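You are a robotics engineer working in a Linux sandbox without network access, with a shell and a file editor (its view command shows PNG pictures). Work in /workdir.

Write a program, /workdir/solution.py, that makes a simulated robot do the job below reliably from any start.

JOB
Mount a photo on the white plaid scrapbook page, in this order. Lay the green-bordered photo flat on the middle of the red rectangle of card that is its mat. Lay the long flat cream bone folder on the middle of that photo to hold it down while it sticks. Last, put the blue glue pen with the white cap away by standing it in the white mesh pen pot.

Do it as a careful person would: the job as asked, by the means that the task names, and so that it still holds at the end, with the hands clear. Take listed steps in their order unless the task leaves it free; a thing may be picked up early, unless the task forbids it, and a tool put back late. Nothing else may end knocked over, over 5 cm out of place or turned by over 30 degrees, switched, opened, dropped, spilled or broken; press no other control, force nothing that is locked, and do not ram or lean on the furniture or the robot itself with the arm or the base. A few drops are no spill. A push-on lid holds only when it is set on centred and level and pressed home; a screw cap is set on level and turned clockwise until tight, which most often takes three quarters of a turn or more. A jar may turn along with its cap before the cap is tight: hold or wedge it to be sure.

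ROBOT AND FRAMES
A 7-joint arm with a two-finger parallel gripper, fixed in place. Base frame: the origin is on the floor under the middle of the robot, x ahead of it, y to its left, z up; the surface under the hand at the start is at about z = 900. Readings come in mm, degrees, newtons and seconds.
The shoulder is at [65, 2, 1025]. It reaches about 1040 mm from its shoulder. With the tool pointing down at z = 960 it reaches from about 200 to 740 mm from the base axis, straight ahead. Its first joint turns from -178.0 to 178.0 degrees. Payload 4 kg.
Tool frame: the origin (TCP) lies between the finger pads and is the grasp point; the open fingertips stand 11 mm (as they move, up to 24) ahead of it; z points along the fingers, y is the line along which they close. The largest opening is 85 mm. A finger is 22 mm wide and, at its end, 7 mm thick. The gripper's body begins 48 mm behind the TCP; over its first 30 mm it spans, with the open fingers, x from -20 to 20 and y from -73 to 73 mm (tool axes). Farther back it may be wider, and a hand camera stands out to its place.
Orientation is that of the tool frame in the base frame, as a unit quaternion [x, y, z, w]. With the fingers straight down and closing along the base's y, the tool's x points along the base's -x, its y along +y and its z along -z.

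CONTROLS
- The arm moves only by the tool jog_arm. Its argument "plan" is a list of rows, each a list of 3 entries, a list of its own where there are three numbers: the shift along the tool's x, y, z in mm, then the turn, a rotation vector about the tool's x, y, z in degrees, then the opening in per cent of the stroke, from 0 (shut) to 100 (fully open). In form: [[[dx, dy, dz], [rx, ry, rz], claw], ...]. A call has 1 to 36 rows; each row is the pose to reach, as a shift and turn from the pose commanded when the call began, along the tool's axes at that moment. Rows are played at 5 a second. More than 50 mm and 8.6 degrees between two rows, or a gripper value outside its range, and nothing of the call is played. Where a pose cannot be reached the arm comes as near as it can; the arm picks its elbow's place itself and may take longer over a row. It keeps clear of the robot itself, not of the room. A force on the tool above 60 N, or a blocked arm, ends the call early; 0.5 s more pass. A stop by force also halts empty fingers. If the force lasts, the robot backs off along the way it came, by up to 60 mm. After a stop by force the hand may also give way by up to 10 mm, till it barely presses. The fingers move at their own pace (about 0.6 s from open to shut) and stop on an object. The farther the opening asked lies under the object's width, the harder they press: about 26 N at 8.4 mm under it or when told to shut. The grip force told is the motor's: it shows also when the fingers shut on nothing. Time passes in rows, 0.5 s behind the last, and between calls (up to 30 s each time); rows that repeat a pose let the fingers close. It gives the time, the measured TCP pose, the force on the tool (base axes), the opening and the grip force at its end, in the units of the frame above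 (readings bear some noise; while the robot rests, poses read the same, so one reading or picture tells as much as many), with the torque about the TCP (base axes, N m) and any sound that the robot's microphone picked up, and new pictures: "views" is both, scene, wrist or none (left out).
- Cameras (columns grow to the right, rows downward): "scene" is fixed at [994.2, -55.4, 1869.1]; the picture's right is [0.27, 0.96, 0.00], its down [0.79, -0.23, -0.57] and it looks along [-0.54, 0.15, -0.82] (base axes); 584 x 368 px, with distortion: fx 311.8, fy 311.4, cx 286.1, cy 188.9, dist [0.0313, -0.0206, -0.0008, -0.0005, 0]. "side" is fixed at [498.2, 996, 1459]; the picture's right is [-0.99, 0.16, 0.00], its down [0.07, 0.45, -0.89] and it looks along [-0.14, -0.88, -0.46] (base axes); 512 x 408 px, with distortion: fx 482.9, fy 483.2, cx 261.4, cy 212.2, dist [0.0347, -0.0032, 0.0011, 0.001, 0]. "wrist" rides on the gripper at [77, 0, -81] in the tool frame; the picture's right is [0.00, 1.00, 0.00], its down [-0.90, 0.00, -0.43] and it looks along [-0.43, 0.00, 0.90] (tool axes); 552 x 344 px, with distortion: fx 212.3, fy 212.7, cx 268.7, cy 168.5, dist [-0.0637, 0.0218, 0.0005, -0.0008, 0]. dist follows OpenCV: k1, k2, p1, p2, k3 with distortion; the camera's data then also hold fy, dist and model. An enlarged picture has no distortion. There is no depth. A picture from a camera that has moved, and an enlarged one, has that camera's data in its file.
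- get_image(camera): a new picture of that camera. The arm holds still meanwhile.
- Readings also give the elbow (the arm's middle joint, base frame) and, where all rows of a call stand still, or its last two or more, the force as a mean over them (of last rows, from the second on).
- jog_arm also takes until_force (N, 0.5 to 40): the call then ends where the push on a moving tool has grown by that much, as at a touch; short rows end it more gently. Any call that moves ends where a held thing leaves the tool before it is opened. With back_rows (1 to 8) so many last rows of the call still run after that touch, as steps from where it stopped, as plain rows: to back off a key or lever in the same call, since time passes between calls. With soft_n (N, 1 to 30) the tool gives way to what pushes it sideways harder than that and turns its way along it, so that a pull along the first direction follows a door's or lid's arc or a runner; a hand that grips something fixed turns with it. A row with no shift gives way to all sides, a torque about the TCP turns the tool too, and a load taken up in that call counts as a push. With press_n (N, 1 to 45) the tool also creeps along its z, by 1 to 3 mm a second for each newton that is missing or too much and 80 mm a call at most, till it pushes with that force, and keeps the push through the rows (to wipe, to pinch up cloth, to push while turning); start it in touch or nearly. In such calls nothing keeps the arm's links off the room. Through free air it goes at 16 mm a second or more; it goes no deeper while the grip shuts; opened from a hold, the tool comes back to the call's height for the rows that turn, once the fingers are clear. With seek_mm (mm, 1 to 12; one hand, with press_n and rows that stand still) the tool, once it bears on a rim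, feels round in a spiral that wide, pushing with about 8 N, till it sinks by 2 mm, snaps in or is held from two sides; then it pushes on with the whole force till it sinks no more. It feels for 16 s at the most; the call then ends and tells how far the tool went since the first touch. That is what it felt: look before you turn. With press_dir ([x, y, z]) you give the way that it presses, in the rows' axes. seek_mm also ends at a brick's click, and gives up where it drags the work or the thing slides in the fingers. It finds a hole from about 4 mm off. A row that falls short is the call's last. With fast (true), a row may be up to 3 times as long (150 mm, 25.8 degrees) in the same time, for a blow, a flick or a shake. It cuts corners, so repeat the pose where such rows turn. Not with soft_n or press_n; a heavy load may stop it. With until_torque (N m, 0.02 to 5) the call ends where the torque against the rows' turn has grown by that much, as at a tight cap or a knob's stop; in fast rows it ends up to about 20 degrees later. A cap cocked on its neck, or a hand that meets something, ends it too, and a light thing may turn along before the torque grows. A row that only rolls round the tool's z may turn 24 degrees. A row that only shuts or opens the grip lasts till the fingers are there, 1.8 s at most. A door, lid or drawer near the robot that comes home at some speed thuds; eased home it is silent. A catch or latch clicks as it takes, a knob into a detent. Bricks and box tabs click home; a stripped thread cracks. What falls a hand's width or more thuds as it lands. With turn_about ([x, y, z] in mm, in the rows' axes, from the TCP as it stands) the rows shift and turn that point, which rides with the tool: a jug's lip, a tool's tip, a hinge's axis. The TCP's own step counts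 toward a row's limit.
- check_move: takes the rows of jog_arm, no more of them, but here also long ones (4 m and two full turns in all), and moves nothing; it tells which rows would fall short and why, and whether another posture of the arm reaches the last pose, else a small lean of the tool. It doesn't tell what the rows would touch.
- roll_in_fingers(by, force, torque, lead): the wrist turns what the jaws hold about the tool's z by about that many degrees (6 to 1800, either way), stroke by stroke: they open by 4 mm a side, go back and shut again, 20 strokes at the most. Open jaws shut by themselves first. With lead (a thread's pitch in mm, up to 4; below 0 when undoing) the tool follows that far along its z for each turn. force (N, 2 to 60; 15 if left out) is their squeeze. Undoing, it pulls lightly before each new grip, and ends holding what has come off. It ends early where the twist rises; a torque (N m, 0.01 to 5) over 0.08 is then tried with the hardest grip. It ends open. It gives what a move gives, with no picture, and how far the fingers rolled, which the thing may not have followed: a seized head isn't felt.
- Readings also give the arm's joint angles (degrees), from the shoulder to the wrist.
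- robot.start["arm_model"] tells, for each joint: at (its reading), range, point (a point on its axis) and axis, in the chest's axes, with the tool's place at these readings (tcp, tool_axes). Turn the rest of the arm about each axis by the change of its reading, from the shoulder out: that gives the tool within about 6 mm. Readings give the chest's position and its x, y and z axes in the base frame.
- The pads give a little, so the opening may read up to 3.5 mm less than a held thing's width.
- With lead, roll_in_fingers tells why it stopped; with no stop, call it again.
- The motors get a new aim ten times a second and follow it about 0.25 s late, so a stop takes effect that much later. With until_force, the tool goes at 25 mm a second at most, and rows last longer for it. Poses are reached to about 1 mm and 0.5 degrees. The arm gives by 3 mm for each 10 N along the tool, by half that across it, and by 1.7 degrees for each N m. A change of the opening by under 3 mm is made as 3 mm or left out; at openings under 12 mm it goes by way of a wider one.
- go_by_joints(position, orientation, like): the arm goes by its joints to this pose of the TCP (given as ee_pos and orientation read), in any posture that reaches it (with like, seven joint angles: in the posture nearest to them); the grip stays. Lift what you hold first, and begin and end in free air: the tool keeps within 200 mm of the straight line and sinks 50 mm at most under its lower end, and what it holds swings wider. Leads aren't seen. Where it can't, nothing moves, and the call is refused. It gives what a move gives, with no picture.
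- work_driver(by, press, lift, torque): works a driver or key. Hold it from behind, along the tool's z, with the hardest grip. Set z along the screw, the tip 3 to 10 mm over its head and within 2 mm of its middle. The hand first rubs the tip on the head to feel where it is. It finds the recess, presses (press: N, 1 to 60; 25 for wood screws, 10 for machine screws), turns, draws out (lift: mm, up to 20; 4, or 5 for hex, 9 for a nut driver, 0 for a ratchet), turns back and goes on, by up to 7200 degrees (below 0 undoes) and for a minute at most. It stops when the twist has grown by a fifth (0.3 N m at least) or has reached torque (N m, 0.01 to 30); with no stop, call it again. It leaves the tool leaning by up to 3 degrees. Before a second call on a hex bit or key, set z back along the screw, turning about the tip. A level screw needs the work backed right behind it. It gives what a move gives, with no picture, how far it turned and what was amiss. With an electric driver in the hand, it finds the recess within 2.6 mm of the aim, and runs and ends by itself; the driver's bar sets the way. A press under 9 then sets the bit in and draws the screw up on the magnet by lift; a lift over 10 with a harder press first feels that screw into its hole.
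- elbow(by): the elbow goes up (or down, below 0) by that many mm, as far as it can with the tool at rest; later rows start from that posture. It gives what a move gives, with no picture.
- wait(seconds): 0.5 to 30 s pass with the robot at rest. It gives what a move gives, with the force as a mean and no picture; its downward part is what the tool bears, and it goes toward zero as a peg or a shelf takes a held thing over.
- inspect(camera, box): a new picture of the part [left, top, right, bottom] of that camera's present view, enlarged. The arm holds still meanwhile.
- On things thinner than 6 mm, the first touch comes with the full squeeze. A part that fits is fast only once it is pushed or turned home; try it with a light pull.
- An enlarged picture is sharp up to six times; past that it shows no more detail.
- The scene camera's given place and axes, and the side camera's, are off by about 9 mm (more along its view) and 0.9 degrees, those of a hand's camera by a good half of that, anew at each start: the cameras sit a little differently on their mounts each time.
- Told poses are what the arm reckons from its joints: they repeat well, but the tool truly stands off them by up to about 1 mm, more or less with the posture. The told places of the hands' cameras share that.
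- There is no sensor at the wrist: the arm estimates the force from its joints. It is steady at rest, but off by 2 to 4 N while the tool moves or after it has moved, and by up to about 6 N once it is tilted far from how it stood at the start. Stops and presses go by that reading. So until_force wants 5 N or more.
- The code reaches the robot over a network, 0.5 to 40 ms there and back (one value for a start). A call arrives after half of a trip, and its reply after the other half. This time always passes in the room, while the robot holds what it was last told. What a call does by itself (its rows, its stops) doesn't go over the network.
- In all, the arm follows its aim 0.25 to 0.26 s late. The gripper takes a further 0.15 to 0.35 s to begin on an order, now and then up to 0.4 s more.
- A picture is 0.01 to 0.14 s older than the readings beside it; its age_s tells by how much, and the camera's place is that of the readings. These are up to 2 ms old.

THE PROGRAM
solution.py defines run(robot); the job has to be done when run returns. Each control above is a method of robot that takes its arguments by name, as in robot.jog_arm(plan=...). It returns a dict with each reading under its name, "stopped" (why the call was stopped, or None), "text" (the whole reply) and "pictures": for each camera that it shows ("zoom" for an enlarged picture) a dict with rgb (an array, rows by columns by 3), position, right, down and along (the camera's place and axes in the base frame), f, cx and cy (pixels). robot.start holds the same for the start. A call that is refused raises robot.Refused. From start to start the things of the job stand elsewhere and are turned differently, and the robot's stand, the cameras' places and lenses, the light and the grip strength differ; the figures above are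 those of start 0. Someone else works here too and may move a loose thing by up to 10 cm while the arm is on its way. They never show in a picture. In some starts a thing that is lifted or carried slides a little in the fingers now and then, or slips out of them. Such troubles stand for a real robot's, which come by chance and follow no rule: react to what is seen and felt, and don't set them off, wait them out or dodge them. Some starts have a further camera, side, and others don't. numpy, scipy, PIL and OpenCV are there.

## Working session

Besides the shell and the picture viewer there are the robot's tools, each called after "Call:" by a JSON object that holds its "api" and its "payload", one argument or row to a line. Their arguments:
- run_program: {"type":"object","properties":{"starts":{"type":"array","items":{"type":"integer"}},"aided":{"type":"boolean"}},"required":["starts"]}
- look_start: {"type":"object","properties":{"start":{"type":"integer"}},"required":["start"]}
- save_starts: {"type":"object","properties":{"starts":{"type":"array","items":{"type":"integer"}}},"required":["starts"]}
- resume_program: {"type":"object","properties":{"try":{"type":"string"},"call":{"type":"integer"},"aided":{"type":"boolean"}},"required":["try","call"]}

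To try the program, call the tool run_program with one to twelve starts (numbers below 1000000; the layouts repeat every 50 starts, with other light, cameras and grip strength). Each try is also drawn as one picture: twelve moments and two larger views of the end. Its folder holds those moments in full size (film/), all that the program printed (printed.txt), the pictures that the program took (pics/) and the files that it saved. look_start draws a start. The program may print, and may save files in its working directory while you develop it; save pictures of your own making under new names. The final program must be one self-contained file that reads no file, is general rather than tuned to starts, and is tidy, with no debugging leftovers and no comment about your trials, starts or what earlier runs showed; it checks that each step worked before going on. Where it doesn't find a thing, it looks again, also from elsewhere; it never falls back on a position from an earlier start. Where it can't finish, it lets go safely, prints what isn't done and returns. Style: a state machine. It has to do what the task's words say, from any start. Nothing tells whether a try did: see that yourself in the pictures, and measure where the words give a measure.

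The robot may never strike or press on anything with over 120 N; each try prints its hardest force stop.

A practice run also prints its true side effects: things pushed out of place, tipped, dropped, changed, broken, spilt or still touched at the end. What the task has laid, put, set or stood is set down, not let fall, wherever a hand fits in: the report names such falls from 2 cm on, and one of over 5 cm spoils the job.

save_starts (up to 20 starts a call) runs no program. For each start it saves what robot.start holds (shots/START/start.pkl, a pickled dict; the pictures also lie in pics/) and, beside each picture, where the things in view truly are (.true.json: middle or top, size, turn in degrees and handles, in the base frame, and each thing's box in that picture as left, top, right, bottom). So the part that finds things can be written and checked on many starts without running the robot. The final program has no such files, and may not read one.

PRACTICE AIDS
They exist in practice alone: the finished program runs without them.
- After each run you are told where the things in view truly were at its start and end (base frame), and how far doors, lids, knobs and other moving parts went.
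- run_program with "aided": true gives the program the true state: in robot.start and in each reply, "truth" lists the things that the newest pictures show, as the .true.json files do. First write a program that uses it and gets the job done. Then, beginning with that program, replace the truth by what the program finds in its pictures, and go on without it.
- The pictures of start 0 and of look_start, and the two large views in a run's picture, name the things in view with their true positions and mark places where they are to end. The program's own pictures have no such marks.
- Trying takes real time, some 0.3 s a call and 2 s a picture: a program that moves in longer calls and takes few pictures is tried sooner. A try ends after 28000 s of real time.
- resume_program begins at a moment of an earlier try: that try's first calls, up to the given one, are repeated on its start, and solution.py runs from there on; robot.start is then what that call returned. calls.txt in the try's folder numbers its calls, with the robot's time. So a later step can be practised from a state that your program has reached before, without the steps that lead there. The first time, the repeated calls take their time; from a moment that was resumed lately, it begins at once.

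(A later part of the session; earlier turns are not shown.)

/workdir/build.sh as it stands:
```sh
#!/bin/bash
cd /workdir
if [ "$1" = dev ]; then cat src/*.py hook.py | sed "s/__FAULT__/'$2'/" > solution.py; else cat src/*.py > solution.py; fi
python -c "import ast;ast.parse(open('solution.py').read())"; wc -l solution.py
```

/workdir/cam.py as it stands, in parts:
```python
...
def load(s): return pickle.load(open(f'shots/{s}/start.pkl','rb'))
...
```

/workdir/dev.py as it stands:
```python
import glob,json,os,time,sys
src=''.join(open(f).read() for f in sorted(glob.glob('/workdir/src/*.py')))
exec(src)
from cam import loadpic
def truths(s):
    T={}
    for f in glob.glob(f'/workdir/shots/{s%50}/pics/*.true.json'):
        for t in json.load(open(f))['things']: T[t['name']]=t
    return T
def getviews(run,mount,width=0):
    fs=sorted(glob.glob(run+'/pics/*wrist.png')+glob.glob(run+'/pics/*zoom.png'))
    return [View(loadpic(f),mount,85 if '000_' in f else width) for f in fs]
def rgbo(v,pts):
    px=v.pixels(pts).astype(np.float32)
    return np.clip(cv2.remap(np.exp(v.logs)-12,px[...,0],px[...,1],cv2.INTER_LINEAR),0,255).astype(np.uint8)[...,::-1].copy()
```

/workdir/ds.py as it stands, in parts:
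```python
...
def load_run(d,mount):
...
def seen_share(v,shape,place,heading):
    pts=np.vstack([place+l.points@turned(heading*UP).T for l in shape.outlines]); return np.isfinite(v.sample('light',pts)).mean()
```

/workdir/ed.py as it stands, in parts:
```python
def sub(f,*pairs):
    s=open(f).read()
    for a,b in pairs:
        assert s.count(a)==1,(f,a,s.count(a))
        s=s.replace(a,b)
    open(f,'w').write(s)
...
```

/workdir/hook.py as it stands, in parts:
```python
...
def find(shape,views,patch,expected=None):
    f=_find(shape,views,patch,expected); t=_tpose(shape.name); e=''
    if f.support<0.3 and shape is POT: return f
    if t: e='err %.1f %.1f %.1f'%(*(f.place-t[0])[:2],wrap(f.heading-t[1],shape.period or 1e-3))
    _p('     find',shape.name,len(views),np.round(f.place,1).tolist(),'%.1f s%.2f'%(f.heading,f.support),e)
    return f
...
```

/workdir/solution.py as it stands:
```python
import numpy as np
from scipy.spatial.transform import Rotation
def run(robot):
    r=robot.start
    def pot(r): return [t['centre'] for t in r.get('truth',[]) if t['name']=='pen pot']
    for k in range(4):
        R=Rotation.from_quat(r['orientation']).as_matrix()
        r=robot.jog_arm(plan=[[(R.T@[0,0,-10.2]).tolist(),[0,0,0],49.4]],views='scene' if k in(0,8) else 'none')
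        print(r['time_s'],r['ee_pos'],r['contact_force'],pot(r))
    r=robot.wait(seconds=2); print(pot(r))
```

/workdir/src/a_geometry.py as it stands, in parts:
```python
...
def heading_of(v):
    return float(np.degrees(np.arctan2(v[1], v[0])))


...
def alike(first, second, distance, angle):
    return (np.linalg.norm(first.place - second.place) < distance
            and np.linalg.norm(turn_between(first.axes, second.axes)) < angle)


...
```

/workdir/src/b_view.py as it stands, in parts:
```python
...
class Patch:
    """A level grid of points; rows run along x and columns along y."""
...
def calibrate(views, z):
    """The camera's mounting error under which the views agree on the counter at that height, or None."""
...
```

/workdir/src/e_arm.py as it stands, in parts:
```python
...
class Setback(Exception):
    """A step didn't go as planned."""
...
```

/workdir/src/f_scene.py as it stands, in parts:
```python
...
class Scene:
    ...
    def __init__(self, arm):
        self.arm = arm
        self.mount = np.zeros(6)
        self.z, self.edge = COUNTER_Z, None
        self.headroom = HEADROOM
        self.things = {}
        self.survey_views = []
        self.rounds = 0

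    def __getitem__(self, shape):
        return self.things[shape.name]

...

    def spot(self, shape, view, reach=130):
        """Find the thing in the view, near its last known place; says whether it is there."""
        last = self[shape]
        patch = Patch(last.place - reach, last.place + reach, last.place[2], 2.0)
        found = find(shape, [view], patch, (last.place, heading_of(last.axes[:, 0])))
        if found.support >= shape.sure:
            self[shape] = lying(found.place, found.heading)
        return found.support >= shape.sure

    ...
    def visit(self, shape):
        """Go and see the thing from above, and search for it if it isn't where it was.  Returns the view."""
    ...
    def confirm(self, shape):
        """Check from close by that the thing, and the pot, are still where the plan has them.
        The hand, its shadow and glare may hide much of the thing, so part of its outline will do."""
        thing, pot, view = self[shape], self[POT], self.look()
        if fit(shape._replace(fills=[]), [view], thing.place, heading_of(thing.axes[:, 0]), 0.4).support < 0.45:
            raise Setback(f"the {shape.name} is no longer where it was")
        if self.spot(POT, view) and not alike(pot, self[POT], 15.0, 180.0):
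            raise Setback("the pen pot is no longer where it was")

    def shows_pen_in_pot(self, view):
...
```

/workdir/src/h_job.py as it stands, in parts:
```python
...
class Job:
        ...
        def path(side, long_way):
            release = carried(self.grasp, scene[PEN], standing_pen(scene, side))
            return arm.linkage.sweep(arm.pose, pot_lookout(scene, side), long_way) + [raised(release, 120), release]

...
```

```bash
cd /workdir && cat src/h_job.py; cat hook.py
```

```text
# ------------------------------------------------------------------ the job

class State(Enum):
    SURVEY = auto()
    SLIDE_PHOTO = auto()
    PINCH_PHOTO = auto()
    CARRY_PHOTO = auto()
    LAY_PHOTO = auto()
    CHECK_PHOTO = auto()
    PICK_FOLDER = auto()
    LAY_FOLDER = auto()
    CHECK_FOLDER = auto()
    FIND_PEN = auto()
    PICK_PEN = auto()
    REST_PEN = auto()
    TAKE_CAP = auto()
    STAND_PEN = auto()
    PUT_PEN_BACK = auto()
    CHECK_PEN = auto()
    END = auto()


# Where to go on after a setback, once the hand is empty and clear.
FALLBACK = {
    State.PINCH_PHOTO: State.SLIDE_PHOTO,
    State.CARRY_PHOTO: State.CHECK_PHOTO,
    State.LAY_PHOTO: State.CHECK_PHOTO,
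    State.LAY_FOLDER: State.CHECK_FOLDER,
    State.FIND_PEN: State.CHECK_PEN,
    State.PICK_PEN: State.FIND_PEN,
    State.REST_PEN: State.FIND_PEN,
    State.TAKE_CAP: State.FIND_PEN,
    State.STAND_PEN: State.CHECK_PEN,
    State.PUT_PEN_BACK: State.FIND_PEN,
}
MOST_VISITS = 10        # to any one state
HELD_WIDTHS = {PHOTO.name: (0.4, 5.0), FOLDER.name: (14.0, 27.0), PEN.name: (8.0, 18.0)}


class Job:
    """Each state is a method of the same name that returns the next state."""

    def __init__(self, robot):
        self.arm = Arm(robot)
        self.scene = Scene(self.arm)
        self.to_do = {PHOTO.name: "the photo on the middle of its mat",
                      FOLDER.name: "the bone folder on the middle of the photo",
                      PEN.name: "the glue pen standing in the pot"}
        self.held = None        # the shape in the fingers
        self.grasp = None       # the tool's pose when they shut on it
        self.transfer = None    # the plan for a thing that has been taken up and not yet set down
        self.rests = []         # where the pen may be laid for a new grip
        self.pen_side = 0.0     # the heading toward which it leans in the pot

    def run(self):
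        state, visits = State.SURVEY, Counter()
        while state is not State.END and visits[state] < MOST_VISITS:
            visits[state] += 1
            try:
                state = getattr(self, state.name.lower())()
            except (Setback, self.arm.robot.Refused) as setback:
                print(f"{state.name}: {setback}")
                self.clear_hand()
                state = FALLBACK.get(state, state)
        self.clear_hand()
        print("Not done: " + "; ".join(self.to_do.values()) if self.to_do else "All done.")

    # ---- what the states share

    def holds(self):
        low, high = HELD_WIDTHS[self.held.name] if self.held else (0, 0)
        return low < self.arm.width < high

    def check_hold(self):
        if not self.holds():
            raise Setback(f"the {self.held.name} isn't in the fingers")

    def shut_on(self, shape):
        self.held, self.grasp = shape, self.arm.pose
        self.arm.grip(0.0)
        self.check_hold()

    def let_go(self, width):
        self.held = None
        self.arm.grip(width)

    def clear_hand(self):
        """Set down whatever is held, and raise the open hand."""
        arm = self.arm
        try:
            if self.held:
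                last = self.scene[self.held]
                self.scene[self.held] = Pose(at_height(arm.pose.place, last.place[2]), last.axes)
            if self.holds():
                arm.touch(self.scene.z, step=4.0)
            self.let_go(max(arm.width, 30.0))
            arm.rise(self.scene.high)
        except (Setback, arm.robot.Refused) as setback:
            print(f"The hand can't get clear: {setback}")

    def take_rod(self, shape, grasp, opening, onward):
        """Take the folder or the pen, in a posture that also serves for the poses that follow."""
        arm, scene = self.arm, self.scene
        high, *stops = hovers(scene, grasp)
        arm.rise(scene.high)
        arm.swing(high, arm.linkage.best_posture([high, *stops, grasp, *onward])[1])
        arm.grip(opening)
        for stop in stops:
            arm.go(stop, step=20.0)
            scene.confirm(shape)
        arm.go(raised(grasp, 8), step=15.0)
        if not arm.set_down(grasp.place[2], 5.0):
            raise Setback(f"the fingertips didn't come down beside the {shape.name}")
        arm.go(raised(arm.pose, 0.5 + tip_ahead(HELD_WIDTHS[shape.name][1]) - tip_ahead(opening)))
        scene.confirm(shape)
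        self.shut_on(shape)

    def start_transfer(self, shape, surface, length, opening, alongs, goals):
        rod = self.scene[shape]
        self.transfer = grasp, goal, lift, long_way = plan_transfer(self.scene, rod, surface, length, opening, alongs, goals)
        self.take_rod(shape, grasp, opening, carry_path(self.scene, grasp, carried(grasp, rod, goal), lift, long_way))

    def finish_transfer(self, opening):
        """Carry the held thing to its goal and set it down there."""
        arm, scene, shape = self.arm, self.scene, self.held
        _, goal, lift, long_way = self.transfer
        release = carried(self.grasp, scene[shape], goal)
        *way, above = carry_path(scene, arm.pose, release, lift, long_way)
        arm.go(*way, step=25.0)
        arm.go(above, step=15.0)
        self.check_hold()
        if not arm.touch(release.place[2] - 12, release.place[2] + 3):
            raise Setback(f"the {shape.name} found nothing to rest on")
        self.let_go(opening)
        scene[shape], self.transfer = goal, None
        arm.go(hovers(scene, arm.pose)[-1], step=25.0)
        arm.rise(scene.high)

    # ---- the states

    def survey(self):
        self.arm.grip(STROKE)
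        self.scene.survey()
        self.scene.visit(MAT)
        return State.SLIDE_PHOTO

    def slide_photo(self):
        arm, scene = self.arm, self.scene
        view = scene.visit(PHOTO)
        for shape in (FOLDER, POT):
            scene.spot(shape, view)
        route = plan_slide(scene, scene.free_space(scene.survey_views + [view], PHOTO))
        scene[PHOTO] = route[0]
        press = pressing(route[0])
        arm.swing(raised(press, HEADROOM - 20))
        arm.grip(SLIDE_WIDTH)
        arm.go(raised(press, POT_HEIGHT + 10), step=20.0)
        scene.confirm(PHOTO)
        arm.go(raised(press, 12), step=20.0)
        if not arm.set_down(press.place[2], 6.0):
            raise Setback("the fingertips didn't meet the photo")
        scene.confirm(PHOTO)
        height = arm.pose.place[2]
        arm.go(*(Pose(at_height(pose.place, height), pose.axes) for pose in map(pressing, route[1:])),
               step=10.0, turn=4.0, press_n=8.0)
        felt = arm.pose.place[2] - tip_ahead(SLIDE_WIDTH) - 0.8
        scene[PHOTO] = route[-1]
        arm.lift_off()
        arm.rise(scene.z + 135)
        if abs(felt - scene.z) > 1.0:
            scene.set_height(felt)
        return State.PINCH_PHOTO

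    def pinch_photo(self):
        arm, scene = self.arm, self.scene
        if not scene.spot(PHOTO, scene.look()):
            scene.visit(PHOTO)
            arm.swing(raised(pressing(scene[PHOTO]), HEADROOM - 20))
        arm.grip(PINCH_WIDTH)
        photo = scene[PHOTO]
        if abs(scene.edge - points_of(photo, [-PHOTO_LENGTH / 2, 0])[0] - OVERHANG - 2) > 6:
            return State.SLIDE_PHOTO
        *approach, pinch = pinch_path(photo)
        arm.go(*approach)
        arm.go(pinch, step=10.0)
        self.shut_on(PHOTO)
        return State.CARRY_PHOTO

    def carry_photo(self):
        arm, scene = self.arm, self.scene
        lifted = holding(scene[PHOTO], 22, 110, 15)
        arm.go(holding(scene[PHOTO], 8, 40, 3), lifted, step=15.0, turn=4.0)
        self.check_hold()
        mat = scene[MAT] = min(scene[MAT], reversed_ends(scene[MAT]), key=lambda pose: -pose.axes[0, 0])
        above = holding(mat, LAY_PITCH, *LAY_PATH[0])
        middle = between(lifted, above, 2)[0]
        routes = [between(lifted, via, 6) + between(via, above, 6)
                  for via in (Pose(middle.place, turned(swerve * UP) @ middle.axes) for swerve in range(0, 91, 15))]
        arm.go(*first_fit(routes, lambda route: scene.leeway(route, 0, joints=arm.joints) - 4), step=25.0)
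        self.check_hold()
        mat_before = scene[MAT]
        if scene.spot(MAT, scene.look()) and alike(mat_before, scene[MAT], 4.0, 3.0):
            scene[MAT] = mat_before
        return State.LAY_PHOTO

    def lay_photo(self):
        arm, scene = self.arm, self.scene
        mat = aim = scene[MAT]
        wanted = Pose(points_of(mat, [-RELEASE_CREEP, 0, PHOTO_END.rise]), mat.axes)
        for _ in range(4):
            arm.go(*(holding(aim, LAY_PITCH, *stage) for stage in LAY_PATH), step=8.0)
            self.check_hold()
            scene[PHOTO_END] = wanted
            view = scene.look_closely(points_of(mat, list(product((-40, 105), (-85, 85)))))
            if not scene.spot(PHOTO_END, view, 45) or alike(scene[PHOTO_END], wanted, 8.0, 3.0):
                break
            arm.go(*(holding(aim, LAY_PITCH, *stage) for stage in LAY_PATH[::-1]), step=12.0)
            aim = carried(aim, scene[PHOTO_END], wanted)
        self.let_go(12.0)
        scene[PHOTO] = raised(mat, PHOTO.rise)
        arm.go(Pose(arm.pose.place - 38 * aim.axes[:, 0], arm.pose.axes), step=8.0)
        return State.CHECK_PHOTO

    def check_photo(self):
        scene = self.scene
        scene.visit(PHOTO)
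        if any(alike(scene[PHOTO], mat, 15.0, 15.0) for mat in (scene[MAT], reversed_ends(scene[MAT]))):
            del self.to_do[PHOTO.name]
            return State.PICK_FOLDER
        space = scene.free_space(scene.survey_views, PHOTO)
        if np.mean(space.gap(points_of(scene[PHOTO], outline("green", 0, oblong(-25), 12).points)) > 0) > 0.5:
            return State.SLIDE_PHOTO
        print("The photo lies askew on the page; sliding it there would drag the page along.")
        return State.END

    def pick_folder(self):
        scene = self.scene
        scene.spot(POT, scene.visit(FOLDER))
        self.start_transfer(FOLDER, scene[FOLDER].place[2], FOLDER_LENGTH, FOLDER_OPENING,
                            (0, 15, -15, 30, -30, 45, -45), [scene[PHOTO], reversed_ends(scene[PHOTO])])
        return State.LAY_FOLDER

    def lay_folder(self):
        self.finish_transfer(FOLDER_OPENING)
        return State.CHECK_FOLDER

    def check_folder(self):
        scene = self.scene
        scene.spot(PHOTO, scene.visit(FOLDER))
        if self.transfer or np.linalg.norm((scene[FOLDER].place - scene[PHOTO].place)[:2]) > 6:
            return State.PICK_FOLDER
        del self.to_do[FOLDER.name]
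        return State.FIND_PEN

    def find_pen(self):
        scene = self.scene
        scene.visit(PEN)
        scene.headroom = HEADROOM
        if cap_leeway(scene, scene[PEN]) >= 0:
            return State.TAKE_CAP
        views = scene.look_round([LOOKOUTS[i] for i in (0, 1, 3)])
        scene.spot(POT, views[-1])
        self.rests = pen_rests(scene, scene.free_space(views, PEN))
        if not self.rests:
            raise Setback("there is no room to lay the pen down for a new grip")
        return State.PICK_PEN

    def pick_pen(self):
        surface = self.scene[PEN].place[2] - PEN_WIDTH / 2
        self.start_transfer(PEN, surface, PEN_TOP - PEN_FOOT, PEN_OPENING, (-12, -30), self.rests)
        return State.REST_PEN

    def rest_pen(self):
        self.finish_transfer(PEN_OPENING)
        return State.FIND_PEN

    def take_cap(self):
        self.take_rod(PEN, cap_grasp(self.scene, self.scene[PEN]), PEN_OPENING, [])
        return State.STAND_PEN

    def stand_pen(self):
        arm, scene = self.arm, self.scene
        arm.rise(scene.high - 30)
        self.check_hold()

        def path(side, long_way):
            release = carried(self.grasp, scene[PEN], standing_pen(scene, side))
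            return arm.linkage.sweep(arm.pose, pot_lookout(scene, side), long_way) + [raised(release, 120), release]

        heading = heading_of(-arm.pose.axes[:, 1]) - 90
        side, long_way = first_fit([(heading + turn, False) for turn in sorted(range(-160, 181, 20), key=abs)],
                                   lambda way: arm.linkage.follow(path(*way), arm.joints) - 12)
        arm.go(*path(side, long_way)[:-2], step=25.0)
        self.check_hold()
        pot, pen, view = scene[POT], carried(scene[PEN], self.grasp, arm.pose), scene.look()
        droop = droop_in(view, pen)
        if droop > 8:
            self.grasp = carried(arm.pose, drooped(pen, droop), scene[PEN])
            return State.STAND_PEN
        if not scene.spot(POT, view):
            return State.PUT_PEN_BACK
        if not alike(pot, scene[POT], 12.0, 8.0):
            return State.STAND_PEN
        above, release = path(side, False)[-2:]
        arm.go(above, step=20.0)
        self.check_hold()
        if not arm.set_down(release.place[2], 15.0, step=4.0):
            arm.go(above, step=20.0)
            return State.PUT_PEN_BACK
        self.let_go(30.0)
        self.pen_side = side
        arm.go(withdrawn(arm.pose, 45), step=10.0)
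        return State.CHECK_PEN

    def put_pen_back(self):
        """The pot can't be seen or entered: lay the pen where it was taken from, and look for the pot."""
        arm, scene = self.arm, self.scene
        self.check_hold()
        over = raised(self.grasp, scene.high - 30 - self.grasp.place[2])
        arm.go(*arm.linkage.sweep(arm.pose, over), raised(self.grasp, 40), step=25.0)
        arm.touch(self.grasp.place[2] - 12, self.grasp.place[2] + 3)
        self.let_go(PEN_OPENING)
        arm.go(hovers(scene, arm.pose)[-1], step=25.0)
        scene.visit(POT)
        return State.FIND_PEN

    def check_pen(self):
        scene = self.scene
        scene.headroom = HEADROOM_OVER_PEN
        for turn in (180, 135, 225, 60, 300):
            view = scene.look_at(POT, 135 * toward(self.pen_side + turn))
            if scene.spot(POT, view) and scene.shows_pen_in_pot(view):
                del self.to_do[PEN.name]
                return State.END
        return State.FIND_PEN


def run(robot):
    Job(robot).run()


# ================= development only
import json as _json
_log=open('log.txt','w')
def _p(*a):
    print(*a,file=_log,flush=True)
_NAMES={'end of the photo':'green matted photo','photo':'green matted photo','red mat':'red matted photo','bone folder':'bone folder','glue pen':'glue pen','pen pot':'pen pot'}
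_T={}; _H={}
def _tpose(n):
    t=_T.get(_NAMES[n])
    if not t: return None
    c=np.array(t['centre'],float)
    if n=='glue pen': yaw=t['yaw']+90; c=c+5.5*toward(yaw)
    elif 'yaw' in t: yaw=t['yaw']
    else: yaw=heading_of(np.array(t['own_corners'][1])-t['own_corners'][0])+(90 if n=='photo' and 0 else 0)
    return c,yaw,t
class _Spy:
    def __init__(s,r): s.r=r; s.start=r.start; s.Refused=r.Refused; s.n=0
    def __getattr__(s,name):
        f=getattr(s.r,name)
        def g(**kw):
            s.n+=1
            try: rep=f(**kw)
            except s.r.Refused as e:
                _p('  #%d %s REFUSED %s'%(s.n,name,e)); raise
            for t in rep.get('truth') or []:
                o=_T.get(t['name'])
                if o and t['name'] in _NAMES.values() and np.linalg.norm(np.array(o['centre'])-t['centre'])>(0.5 if t['name'].startswith('red') else 3): _p('     truth moved',t['name'],o['centre'],'->',t['centre'],t.get('yaw'),t.get('tilt'))
                _T[t['name']]=t
            if 'ee_pos' in rep and name not in('get_image','inspect'):
                if 0.5<rep['gripper_width']<27 and rep['grasp_force']>5:
                    R=Rotation.from_quat(rep['orientation']).as_matrix()
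                    for t in rep.get('truth') or []:
                        if t['name'] in('glue pen','pen cap','bone folder') and rep['gripper_width']>6:
                            loc=R.T@(np.array(t['centre'])-rep['ee_pos'])
                            if np.linalg.norm(loc)<90 and abs(loc[1])<10:
                                o=_H.setdefault(t['name'],loc)
                                if np.linalg.norm(o-loc)>2.0: _p('     INHAND',t['name'],o.round(1),'->',loc.round(1)); _H[t['name']]=loc
                else: _H.clear()
                _p('  #%d %s%s t%.0f'%(s.n,name[:5],len(kw.get('plan',[])) or '',rep['time_s']),rep['ee_pos'],'F',rep['contact_force'],'w',rep['gripper_width'],'q',[int(x) for x in rep['joint angles']],rep['stopped'] or '',rep.get('sound') or '')
            else: _p('  #%d %s'%(s.n,name))
            return rep
        return g
_find=find
def find(shape,views,patch,expected=None):
    f=_find(shape,views,patch,expected); t=_tpose(shape.name); e=''
    if f.support<0.3 and shape is POT: return f
    if t: e='err %.1f %.1f %.1f'%(*(f.place-t[0])[:2],wrap(f.heading-t[1],shape.period or 1e-3))
    _p('     find',shape.name,len(views),np.round(f.place,1).tolist(),'%.1f s%.2f'%(f.heading,f.support),e)
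    return f
_confirm=Scene.confirm
def _c(self,shape):
    global fit
    real=fit
    def spy(*a,**k):
        f=real(*a,**k); t=_tpose(shape.name)
        if a[0].fills: return f
        _p('     confirm',shape.name,np.round(f.place,1).tolist(),'%.1f s%.2f'%(f.heading,f.support),'err %.1f %.1f %.1f'%(*(f.place-t[0])[:2],wrap(f.heading-t[1],shape.period or 1e-3)) if t else '')
        return f
    fit=spy
    try: _confirm(self,shape)
    finally: fit=real
Scene.confirm=_c
def _wrapstate(n):
    f=getattr(Job,n)
    def g(self):
        _p(n.upper())
        try: r=f(self)
        except Exception as e:
            _p('  EXC',repr(e)); raise
        if n=='survey': _p('     mount',self.scene.mount.round(2).tolist(),'z %.1f edge %.0f'%(self.scene.z,self.scene.edge))
        return r
    setattr(Job,n,g)
for _s in State:
    if hasattr(Job,_s.name.lower()): _wrapstate(_s.name.lower())
def run(robot):
    Job(_Spy(robot)).run()
# ---- faults, by start-independent switch
_FAULT=__FAULT__
if 'putback' in _FAULT:
    _spot=Scene.spot; _n=[0]
    def _s(self,shape,view,reach=130):
        import inspect as _i
        if shape is POT and _i.stack()[1].function=='stand_pen' and not _n[0]:
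            _n[0]=1; _p('     NOTE fault: pot unseen'); return False
        return _spot(self,shape,view,reach)
    Scene.spot=_s
if 'droop' in _FAULT:
    _tc=Job.take_cap
    def _t(self):
        global CAP_LEAN
        CAP_LEAN=62.0
        r=_tc(self); CAP_LEAN=45.0
        self.grasp=raised(cap_grasp(self.scene,self.scene[PEN]),1.5); _p('     NOTE fault: droop')
        return r
    Job.take_cap=_t
if 'dropphoto' in _FAULT:
    _cp=Job.carry_photo; _m=[0]
    def _c2(self):
        if not _m[0]:
            _m[0]=1; ph=self.scene[PHOTO]
            self.arm.go(holding(ph,8,40,3),holding(ph,22,80,60),step=15.0,turn=4.0); self.arm.grip(20); _p('     NOTE fault: photo dropped')
            raise Setback('dropped')
        return _cp(self)
    Job.carry_photo=_c2
if 'page' in _FAULT:
    _lf=Job.lay_folder; _spots=[(-90,-60,130),(-20,-95,10)]
    def _l(self):
        if not _spots: return _lf(self)
        dx,dy,h=_spots.pop(0); arm,scene=self.arm,self.scene
        goals=[lying(scene[PHOTO].place+[dx,dy,0],h+k) for k in(0,180)]
        goal=min(goals,key=lambda g:np.linalg.norm(turn_between(g.axes,self.transfer.goal.axes)))
        arm.go(*carry_path(scene,arm.pose,carried(self.grasp,scene[FOLDER],goal),self.transfer.lift,False)[:-1],step=25.0)
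        arm.go(Pose(at_height(arm.pose.place,960),arm.pose.axes))
        arm.grip(35); _p('     NOTE fault: folder dropped',dx,dy,h)
        raise Setback('dropped')
    Job.lay_folder=_l
if 'late' in _FAULT:
    def _sv(self):
        self.arm.grip(STROKE); self.scene.survey(); self.scene[MAT]=self.scene[PHOTO]=raised(self.scene[PHOTO],3.4)
        return State.CHECK_PHOTO
    Job.survey=_sv
```

```bash
cd /workdir && ls runs | tail -30; cat s.py; grep -n -A45 -m1 "^PICK_FOLDER" runs/024_start62/log.txt | cut -c1-200
```

```text
014_start64
014_start75
015_start30
015_start31
015_start32
015_start33
015_start34
015_start35
015_start36
015_start37
015_start38
015_start39
016_start12
016_start4
017_start0
017_start15
018_start1
018_start2
018_start3
019_start2
019_start55
019_start57
020_start2
021_start12
022_start2
023_start12
024_start2
024_start52
024_start62
025_start2
import sys,glob,re
for d in sorted(glob.glob('runs/%s_start*'%sys.argv[1]),key=lambda d:int(d.split('start')[1])):
    L=open(d+'/log.txt').read().splitlines()
    st=[l for l in L if l and l[0]!=' ']
    ab={'SURVEY':'S','SLIDE_PHOTO':'sl','PINCH_PHOTO':'pi','CARRY_PHOTO':'ca','LAY_PHOTO':'la','CHECK_PHOTO':'cP','PICK_FOLDER':'pF','LAY_FOLDER':'lF','CHECK_FOLDER':'cF','FIND_PEN':'fN','PICK_PEN':'pN','REST_PEN':'rN','TAKE_CAP':'tc','STAND_PEN':'sN','CHECK_PEN':'cN'}
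    print(d[5:],' '.join(ab.get(x,x) for x in st))
    cur=''
    for l in L:
        if l and l[0]!=' ': cur=l
        show='EXC' in l or 'REFUSED' in l or 'NOTE' in l or 'INHAND' in l
        m=re.match(r'     (find|confirm) (.*?) (\d )?\[.* s(\S+) err (\S+) (\S+) (\S+)',l)
        if m:
            s=float(m[4]); e=(float(m[5])**2+float(m[6])**2)**.5
            sure={'photo':.56,'red mat':.75,'bone folder':.75,'glue pen':.7,'pen pot':.52,'end of the photo':.6}[m[2]]
            if m[1]=='confirm': show=s<0.7 
            elif m[2]=='pen pot': show=(s>=sure and e>5) or (s<sure+.08 and cur in('STAND_PEN','SURVEY'))
            elif m[2]=='end of the photo': show=s<sure+.1 or e>9
            else: show=s<sure+.08 or e>3.5
        if 'truth moved' in l and cur.startswith(('PICK','TAKE','SURVEY','FIND','CHECK','PINCH')) or 'truth moved pen pot' in l: show=True
        if 'truth moved glue' in l and cur=='STAND_PEN' and re.search(r'90\d\.0\] \S+ \S+$',l): show=True
        if show: print('    ',ab.get(cur,cur),l.strip()[:120])
69:PICK_FOLDER
70-  #41 go_by t102 [237.8, 276.1, 1089.9] F [0.7, 0.6, -0.2] w 85.3 q [54, -15, -1, 116, 0, 54, 1]  
71-  #42 get_image
72-     find bone folder 1 [265.9, 317.7, 900.0] 92.5 s0.98 err -1.1 1.7 0.5
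73-     find pen pot 1 [358.0, 325.7, 900.0] 0.0 s0.60 err 0.0 1.7 0.0
74-  #43 go_by t109 [268.5, 262.2, 1089.7] F [0.2, 0.1, -0.5] w 85.3 q [42, -4, 2, 104, -12, 70, 55]  
75-  #44 jog_a2 t111 [268.6, 262.1, 1089.8] F [0.2, 0.2, -0.6] w 42.0 q [42, -4, 2, 104, -12, 70, 55]  
76-     truth moved pen pot [358.0, 324.0, 949.0] -> [362.0, 302.0, 949.0] -49.0 0
77-  #45 jog_a3 t112 [268.0, 261.7, 1031.9] F [0.0, 0.5, 1.3] w 42.0 q [42, -1, 1, 113, -13, 60, 58]  
78-     truth moved pen pot [362.0, 302.0, 949.0] -> [364.0, 295.0, 949.0] -49.0 0
79-  #46 get_image
80-     confirm bone folder [266.5, 317.3, 900.0] 92.5 s1.00 err -0.5 1.3 0.5
81-     find pen pot 1 [361.1, 315.4, 900.0] 0.0 s0.67 err -2.9 20.4 0.0
82-     truth moved pen pot [364.0, 295.0, 949.0] -> [368.0, 272.0, 949.0] -48.0 0
83-  #47 jog_a2 t113 [268.1, 262.5, 997.2] F [1.0, 0.6, 1.1] w 42.0 q [41, 0, 1, 118, -14, 53, 60]  
84-  #48 get_image
85-     confirm bone folder [266.3, 316.8, 900.0] 92.4 s1.00 err -0.7 0.8 0.4
86-     find pen pot 1 [370.8, 270.9, 900.0] -0.0 s0.39 err 2.8 -1.1 -0.0
87-     truth moved pen pot [368.0, 272.0, 949.0] -> [373.0, 272.0, 949.0] -48.0 0
88-  #49 jog_a5 t114 [268.2, 277.7, 933.0] F [-1.3, -1.4, 1.8] w 42.0 q [42, 7, 0, 124, -17, 39, 62]  
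89-  #50 jog_a14 t117 [268.3, 277.1, 925.0] F [-0.6, 0.2, 1.8] w 42.0 q [42, 8, 0, 125, -18, 37, 63] stopped in row 8: the force on the tool changed by as much as was asked; the commanded pose now lie
90-  #51 jog_a1 t117 [267.6, 278.0, 926.9] F [0.2, -0.2, 0.0] w 42.0 q [42, 8, 0, 125, -18, 38, 62]  
91-  #52 get_image
92-     confirm bone folder [266.6, 316.6, 900.0] 92.4 s1.00 err -0.4 0.6 0.4
93-  #53 jog_a2 t119 [267.7, 278.0, 926.9] F [-0.2, 0.0, 0.6] w 21.2 q [42, 8, 0, 125, -18, 38, 62]  
94-LAY_FOLDER
95-     truth moved bone folder [266.0, 316.0, 903.0] -> [262.0, 310.0, 903.0] 101.0 0
96-  #54 jog_a30 t120 [267.6, 276.7, 1016.6] F [0.0, -0.5, -0.5] w 0.0 q [42, 0, 0, 114, -13, 56, 55] stopped in row 5: the held thing left the tool; the commanded pose is now the measured one 
97-  EXC Setback('stopped in row 5: the held thing left the tool; the commanded pose is now the measured one')
98-  #55 jog_a2 t121 [267.6, 276.7, 1016.4] F [-0.8, 0.0, 0.2] w 29.9 q [42, 0, 0, 114, -13, 56, 55]  
99-  #56 jog_a4 t123 [267.2, 276.5, 1090.3] F [-0.9, 0.5, -1.3] w 29.9 q [41, -3, -1, 103, -12, 70, 52]  
100-CHECK_FOLDER
101-  #57 jog_a2 t125 [267.2, 276.5, 1090.2] F [-0.8, 0.5, -1.3] w 85.3 q [41, -3, -1, 103, -12, 70, 52]  
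102-  #58 go_by t128 [237.7, 237.2, 1090.2] F [-0.2, 1.0, 0.0] w 85.3 q [50, -20, -1, 119, 0, 56, 1]  
103-  #59 get_image
104-     find bone folder 1 [260.7, 311.6, 900.0] 101.6 s1.00 err -1.3 1.6 0.6
105-     find photo 1 [636.9, 154.3, 903.7] 90.2 s0.29 err -95.1 109.3 63.8
106-PICK_FOLDER
107-  #60 go_by t129 [233.7, 269.7, 1089.3] F [-0.7, -1.4, -0.1] w 85.3 q [55, -16, -1, 117, 0, 54, 1]  
108-  #61 get_image
109-     find bone folder 1 [260.8, 311.7, 900.0] 101.6 s0.98 err -1.2 1.7 0.6
110-     find pen pot 1 [375.5, 273.3, 900.0] 0.0 s0.60 err 1.5 1.3 0.0
111-  #62 go_by t140 [259.1, 322.2, 1090.0] F [0.3, -0.5, 0.5] w 85.3 q [66, 17, 1, 79, 8, 95, -143]  
112-  #63 jog_a2 t141 [259.1, 322.1, 1090.0] F [0.2, -0.7, 0.6] w 42.3 q [66, 17, 1, 79, 8, 95, -143]  
113-  #64 jog_a3 t142 [258.6, 322.1, 1032.3] F [0.7, 0.8, 0.6] w 42.3 q [66, 19, 1, 87, 8, 85, -145]  
114-  #65 get_image
```

```bash
cd /workdir; cat ds.py; cat ed.py
```

```text
from dev import *
import re
SH={s.name:s for s in (PHOTO,MAT,FOLDER,PEN,POT)}
def load_run(d,mount):
    fs=sorted(glob.glob(d+'/pics/*wrist.png')+glob.glob(d+'/pics/*zoom.png'))[1:]
    V=[];obs=[];w=85;st=''
    for l in open(d+'/log.txt'):
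        if l[0]!=' ': st=l.strip()
        m=re.search(r' w ([\d.]+) q',l)
        if m: w=float(m[1])
        if re.match(r'  #\d+ (get_image|inspect)',l):
            v=View(loadpic(fs[len(V)]),mount,w); v.state=st; v.width=w; v.file=fs[len(V)]; V.append(v)
        m=re.match(r'     find (.*) (\d+) (\[.*\]) (\S+) s(\S+) err (\S+) (\S+) (\S+)',l)
        if m and m[2]=='1':
            p=np.array(eval(m[3])); p[:2]-=[float(m[6]),float(m[7])]
            obs.append((len(V)-1,m[1],p,float(m[4])-float(m[8])))
    return V,obs
def runs(*tags):
    for tag in tags:
        for d in sorted(glob.glob(f'runs/{tag}_start*')):
            m=np.zeros(6); V,obs=load_run(d,m)
            if os.path.exists(d+'/mount.npy'): m[:]=np.load(d+'/mount.npy')
            else: m[:]=calibrate(V[:5],900); np.save(d+'/mount.npy',m)
            yield d,V,obs
def overlay(v,shape,place,heading,half=None,out=220):
    im=np.clip(np.exp(v.logs)-12,0,255).astype(np.uint8)[...,::-1]
    pts=np.vstack([place+l.points@turned(heading*UP).T for l in shape.outlines]); px=v.pixels(pts)
    c=(px.min(0)+px.max(0))/2; h=(px.max(0)-px.min(0)).max()*0.65
    k=out/(2*h); M=np.array([[k,0,out/2-k*c[0]],[0,k,out/2-k*c[1]]])
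    o=cv2.warpAffine(np.ascontiguousarray(im),M,(out,out),flags=cv2.INTER_CUBIC)
    for p in px*k+M[:,2]: cv2.circle(o,(int(round(p[0])),int(round(p[1]))),1,(255,0,255),-1)
    return o
def sheet(ims,cols=7,f='v/a.png'):
    ims=list(ims); ims+=[np.zeros_like(ims[0])]*(-len(ims)%cols)
    cv2.imwrite(f,np.vstack([np.hstack(ims[i:i+cols]) for i in range(0,len(ims),cols)]))
def label(o,t): cv2.putText(o,t,(2,12),0,0.42,(0,255,255),1); return o
def seen_share(v,shape,place,heading):
    pts=np.vstack([place+l.points@turned(heading*UP).T for l in shape.outlines]); return np.isfinite(v.sample('light',pts)).mean()
def sub(f,*pairs):
    s=open(f).read()
    for a,b in pairs:
        assert s.count(a)==1,(f,a,s.count(a))
        s=s.replace(a,b)
    open(f,'w').write(s)
def cut(f,a,b,new):
    s=open(f).read(); i=s.index(a); j=s.index(b,i) if b else len(s); open(f,'w').write(s[:i]+new+s[j:])
```

```bash
cd /workdir && cat > t30.py <<'EOF'
from ds import *
import sys
from multiprocessing import Pool
def one(d):
    m=np.zeros(6); V,obs=load_run(d,m)
    if os.path.exists(d+'/mount.npy'): m[:]=np.load(d+'/mount.npy')
    else:
        try: m[:]=calibrate(V[:5],900)
        except Exception as e: return []
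    # truth of pot from log
    out=[]; k=-1; pot=None; conf=set(); pots={}
    for l in open(d+'/log.txt'):
        if re.match(r'  #\d+ (get_image|inspect)',l): k+=1; pots[k]=pot
        mm=re.match(r'     find pen pot (\d+) (\[.*\]) (\S+) s(\S+) err (\S+) (\S+) (\S+)',l)
        if mm and pot is None:
            pot=np.array(eval(mm[2])); pot[:2]-=[float(mm[5]),float(mm[6])]
        mm=re.match(r'     truth moved pen pot \[.*\] -> (\[.*\])',l)
        if mm: pot=np.array(eval(mm[1])); pot[2]=900
        if l.startswith('     confirm'): conf.add(k)
    for k in sorted(conf):
        v=V[k]; p=pots[k]
        if p is None: continue
        f=find(POT,[v],Patch(p-130,p+130,900,2.0),(p,0.0))
        g=fit(POT,[v],p,0.0)
        out.append((d[5:],k,v.state,v.told_place[2],seen_share(v,POT,p,0),f.support,np.linalg.norm((f.place-p)[:2]),g.support))
    return out
ds=[d for t in ('012','013','014','015','016','017','019','024') for d in sorted(glob.glob(f'runs/{t}_start*'))]
with Pool(8) as P: R=[x for r in P.map(one,ds) for x in r]
import pickle; pickle.dump(R,open('v/pot.pkl','wb'))
print(len(R))
for r in sorted(R,key=lambda r:-r[5]):
    if r[6]>5: print(r[0],r[1],r[2],'camz %.0f seen %.2f s %.2f err %.1f true-s %.2f'%r[3:]) if r[5]>0.15 else None
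s=np.array([r[3:] for r in R])
for lo,hi in((0.2,.5),(.5,.7),(.7,.9),(.9,1.01)):
    k=(s[:,1]>=lo)&(s[:,1]<hi); print(lo,hi,k.sum(),np.percentile(s[k,4],[0,10,50,90]).round(2) if k.any() else '')
EOF
nproc; time python t30.py
```

```text
2
423
012_start17 15 PICK_FOLDER camz 1091 seen 0.67 s 0.68 err 5.2 true-s 0.68
024_start62 15 PICK_FOLDER camz 1130 seen 1.00 s 0.67 err 20.6 true-s 0.24
015_start34 7 SLIDE_PHOTO camz 1085 seen 0.50 s 0.47 err 7.2 true-s 0.36
013_start20 15 PICK_FOLDER camz 1092 seen 0.46 s 0.39 err 10.9 true-s 0.39
014_start20 15 PICK_FOLDER camz 1091 seen 0.50 s 0.39 err 10.9 true-s 0.36
014_start75 18 PICK_FOLDER camz 1092 seen 0.31 s 0.39 err 7.2 true-s 0.21
017_start0 7 SLIDE_PHOTO camz 1084 seen 0.46 s 0.39 err 6.9 true-s 0.26
016_start4 27 PICK_FOLDER camz 1096 seen 0.00 s 0.34 err 127.6 true-s 0.00
012_start16 16 PICK_FOLDER camz 1029 seen 0.40 s 0.31 err 5.0 true-s 0.16
013_start21 15 PICK_FOLDER camz 1023 seen 0.79 s 0.31 err 8.6 true-s 0.26
017_start15 7 SLIDE_PHOTO camz 1084 seen 0.35 s 0.31 err 8.4 true-s 0.29
013_start25 15 PICK_FOLDER camz 1091 seen 0.19 s 0.30 err 149.3 true-s 0.00
014_start26 19 PICK_FOLDER camz 1091 seen 0.00 s 0.29 err 157.4 true-s 0.00
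024_start62 7 SLIDE_PHOTO camz 1112 seen 0.23 s 0.29 err 105.5 true-s 0.26
014_start29 15 PICK_FOLDER camz 1091 seen 0.04 s 0.28 err 157.6 true-s 0.00
015_start35 19 PICK_FOLDER camz 1095 seen 0.00 s 0.26 err 128.9 true-s 0.00
016_start4 8 SLIDE_PHOTO camz 1006 seen 0.25 s 0.26 err 8.0 true-s 0.23
024_start62 17 PICK_FOLDER camz 1025 seen 0.33 s 0.26 err 7.5 true-s 0.18
017_start15 15 PICK_FOLDER camz 1096 seen 0.35 s 0.25 err 126.7 true-s 0.18
015_start33 15 PICK_FOLDER camz 1091 seen 0.19 s 0.24 err 144.1 true-s 0.21
013_start22 15 PICK_FOLDER camz 1088 seen 0.00 s 0.23 err 142.8 true-s 0.00
016_start12 7 SLIDE_PHOTO camz 1084 seen 0.19 s 0.23 err 123.4 true-s 0.21
016_start4 28 PICK_FOLDER camz 1025 seen 0.00 s 0.23 err 128.9 true-s 0.00
019_start55 7 SLIDE_PHOTO camz 1084 seen 0.00 s 0.23 err 135.5 true-s 0.00
012_start6 19 PICK_FOLDER camz 1090 seen 0.10 s 0.22 err 147.1 true-s 0.00
013_start19 15 PICK_FOLDER camz 1091 seen 0.06 s 0.21 err 134.2 true-s 0.00
013_start21 16 PICK_FOLDER camz 959 seen 0.44 s 0.21 err 11.6 true-s 0.21
014_start29 16 PICK_FOLDER camz 1019 seen 0.00 s 0.21 err 151.1 true-s 0.00
014_start56 19 PICK_FOLDER camz 1090 seen 0.00 s 0.21 err 163.2 true-s 0.00
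015_start31 17 PICK_FOLDER camz 1091 seen 0.17 s 0.21 err 5.1 true-s 0.21
015_start32 18 PICK_FOLDER camz 1091 seen 0.19 s 0.21 err 141.4 true-s 0.16
017_start0 15 PICK_FOLDER camz 1097 seen 0.00 s 0.21 err 119.7 true-s 0.00
019_start2 7 SLIDE_PHOTO camz 1084 seen 0.00 s 0.21 err 106.3 true-s 0.00
019_start55 15 PICK_FOLDER camz 1096 seen 0.19 s 0.21 err 74.0 true-s 0.16
016_start4 12 SLIDE_PHOTO camz 1085 seen 0.00 s 0.21 err 147.7 true-s 0.00
012_start9 19 PICK_FOLDER camz 1091 seen 0.00 s 0.20 err 116.8 true-s 0.00
014_start75 15 PICK_FOLDER camz 1091 seen 0.12 s 0.20 err 137.5 true-s 0.00
014_start26 7 SLIDE_PHOTO camz 1084 seen 0.00 s 0.20 err 137.2 true-s 0.00
024_start62 25 PICK_FOLDER camz 1130 seen 0.00 s 0.19 err 164.0 true-s 0.00
012_start11 15 PICK_FOLDER camz 1092 seen 0.00 s 0.18 err 99.7 true-s 0.00
012_start13 15 PICK_FOLDER camz 1092 seen 0.04 s 0.18 err 172.2 true-s 0.00
012_start16 8 SLIDE_PHOTO camz 1006 seen 0.00 s 0.18 err 140.5 true-s 0.00
013_start23 15 PICK_FOLDER camz 1095 seen 0.10 s 0.18 err 128.0 true-s 0.00
014_start20 7 SLIDE_PHOTO camz 1084 seen 0.00 s 0.18 err 127.8 true-s 0.00
014_start27 15 PICK_FOLDER camz 1091 seen 0.00 s 0.18 err 108.9 true-s 0.00
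015_start32 15 PICK_FOLDER camz 1091 seen 0.00 s 0.18 err 166.2 true-s 0.00
015_start34 15 PICK_FOLDER camz 1096 seen 0.06 s 0.18 err 101.3 true-s 0.00
015_start35 16 PICK_FOLDER camz 1025 seen 0.00 s 0.18 err 170.7 true-s 0.00
024_start52 7 SLIDE_PHOTO camz 1112 seen 0.15 s 0.18 err 129.4 true-s 0.18
012_start6 16 PICK_FOLDER camz 1020 seen 0.06 s 0.16 err 31.5 true-s 0.00
013_start20 27 PICK_FOLDER camz 1091 seen 0.00 s 0.16 err 136.4 true-s 0.00
013_start20 29 PICK_FOLDER camz 1090 seen 0.00 s 0.16 err 99.8 true-s 0.00
013_start21 8 SLIDE_PHOTO camz 1006 seen 0.10 s 0.16 err 90.1 true-s 0.00
013_start23 8 SLIDE_PHOTO camz 1005 seen 0.06 s 0.16 err 163.6 true-s 0.00
013_start25 16 PICK_FOLDER camz 1018 seen 0.00 s 0.16 err 174.1 true-s 0.00
014_start20 16 PICK_FOLDER camz 1019 seen 0.00 s 0.16 err 104.8 true-s 0.00
014_start56 16 PICK_FOLDER camz 1019 seen 0.08 s 0.16 err 34.7 true-s 0.00
014_start75 7 SLIDE_PHOTO camz 1085 seen 0.00 s 0.16 err 106.0 true-s 0.00
015_start30 15 PICK_FOLDER camz 1091 seen 0.00 s 0.16 err 124.7 true-s 0.00
017_start0 8 SLIDE_PHOTO camz 1006 seen 0.15 s 0.16 err 157.3 true-s 0.00
012_start8 16 PICK_FOLDER camz 1019 seen 0.00 s 0.15 err 103.9 true-s 0.00
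017_start15 8 SLIDE_PHOTO camz 1006 seen 0.00 s 0.15 err 85.9 true-s 0.00
0.2 0.5 20 [0.16 0.18 0.26 0.37]
0.5 0.7 11 [0.31 0.31 0.36 0.55]
0.7 0.9 6 [0.26 0.34 0.6  0.68]
0.9 1.01 9 [0.24 0.43 0.65 0.84]
real	0m18.478s
user	0m31.871s
sys	0m3.335s
```

```bash
cd /workdir && cat > /tmp/e1.py <<'EOF'
import sys; sys.path.insert(0,'/workdir')
from ed import *
sub('src/f_scene.py',
('''        self.rounds = 0

    def __getitem__''','''        self.rounds = 0
        self.false_alarms = 0

    def __getitem__'''),
('''    def spot(self, shape, view, reach=130):
        """Find the thing in the view, near its last known place; says whether it is there."""
        last = self[shape]
        patch = Patch(last.place - reach, last.place + reach, last.place[2], 2.0)
        found = find(shape, [view], patch, (last.place, heading_of(last.axes[:, 0])))
        if found''','''    def _search(self, shape, view, reach=130):
        last = self[shape]
        patch = Patch(last.place - reach, last.place + reach, last.place[2], 2.0)
        return find(shape, [view], patch, (last.place, heading_of(last.axes[:, 0])))

    def spot(self, shape, view, reach=130):
        """Find the thing in the view, near its last known place; says whether it is there."""
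        found = self._search(shape, view, reach)
        if found'''),
('''        The hand, its shadow and glare may hide much of the thing, so part of its outline will do."""
''','''        The hand, its shadow and glare may hide much of either, so part of an outline will do."""
'''),
('''        if self.spot(POT, view) and not alike(pot, self[POT], 15.0, 180.0):
            raise Setback("the pen pot is no longer where it was")
''','''        glimpse, doubt = self._search(POT, view), self.false_alarms
        if glimpse.support > 0.36 + 0.16 * doubt and np.linalg.norm(glimpse.place - pot.place) > 8 + 7 * doubt:
            self.visit(POT)
            self.false_alarms += alike(pot, self[POT], 15.0, 180.0)
            raise Setback("the pen pot seemed to have moved")
'''))
EOF
python /tmp/e1.py && ./build.sh dev && grep -h "truth moved red" runs/0[12]*/log.txt | awk '{print}' | cut -c1-120 | head -20; echo; for n in "red matted" "green matted" "bone folder" "glue pen" "pen pot"; do echo $n; for d in runs/01[2-9]* runs/02*; do awk -v n="$n" -v d=$d '/^[A-Z]/{s=$1} index($0,"truth moved " n){print d, s}' $d/log.txt 2>/dev/null; done | sort -u | awk '{print $2}' | sort | uniq -c | tr '\n' ' '; echo; done; ls -d runs/01[2-9]* runs/02* | wc -l
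```

```text
1486 solution.py
     truth moved red matted photo [685.0, -5.0, 903.0] -> [684.0, -4.0, 903.0] None None
     truth moved red matted photo [685.0, -5.0, 903.0] -> [684.0, -5.0, 903.0] None None
     truth moved red matted photo [685.0, 45.0, 903.0] -> [686.0, 43.0, 903.0] None None
     truth moved red matted photo [686.0, 43.0, 903.0] -> [686.0, 40.0, 903.0] None None
     truth moved red matted photo [685.0, 45.0, 903.0] -> [684.0, 45.0, 903.0] None None
     truth moved red matted photo [685.0, 45.0, 903.0] -> [684.0, 46.0, 903.0] None None
     truth moved red matted photo [735.0, 45.0, 903.0] -> [734.0, 45.0, 903.0] None None
     truth moved red matted photo [685.0, 45.0, 903.0] -> [683.0, 45.0, 903.0] None None
     truth moved red matted photo [683.0, 45.0, 903.0] -> [683.0, 46.0, 903.0] None None
     truth moved red matted photo [685.0, 45.0, 903.0] -> [684.0, 46.0, 903.0] None None
     truth moved red matted photo [685.0, 45.0, 903.0] -> [684.0, 45.0, 903.0] None None
     truth moved red matted photo [685.0, 95.0, 903.0] -> [685.0, 94.0, 903.0] None None
     truth moved red matted photo [685.0, -5.0, 903.0] -> [684.0, -4.0, 903.0] None None
     truth moved red matted photo [685.0, 45.0, 903.0] -> [685.0, 44.0, 903.0] None None
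     truth moved red matted photo [735.0, 45.0, 903.0] -> [734.0, 45.0, 903.0] None None
     truth moved red matted photo [735.0, 45.0, 903.0] -> [734.0, 46.0, 903.0] None None
     truth moved red matted photo [685.0, -5.0, 903.0] -> [686.0, -5.0, 903.0] None None
     truth moved red matted photo [686.0, -5.0, 903.0] -> [685.0, -5.0, 903.0] None None
     truth moved red matted photo [735.0, 45.0, 903.0] -> [734.0, 46.0, 903.0] None None
     truth moved red matted photo [735.0, 45.0, 903.0] -> [734.0, 45.0, 903.0] None None

red matted
     18 LAY_FOLDER       4 PICK_FOLDER 
green matted
     47 CARRY_PHOTO      47 LAY_PHOTO       3 PICK_FOLDER       2 PINCH_PHOTO      47 SLIDE_PHOTO 
bone folder
     44 LAY_FOLDER      15 PICK_FOLDER       1 SLIDE_PHOTO 
glue pen
      4 CHECK_PEN       2 PUT_PEN_BACK      44 REST_PEN      44 STAND_PEN 
pen pot
      2 PICK_FOLDER 
52
```

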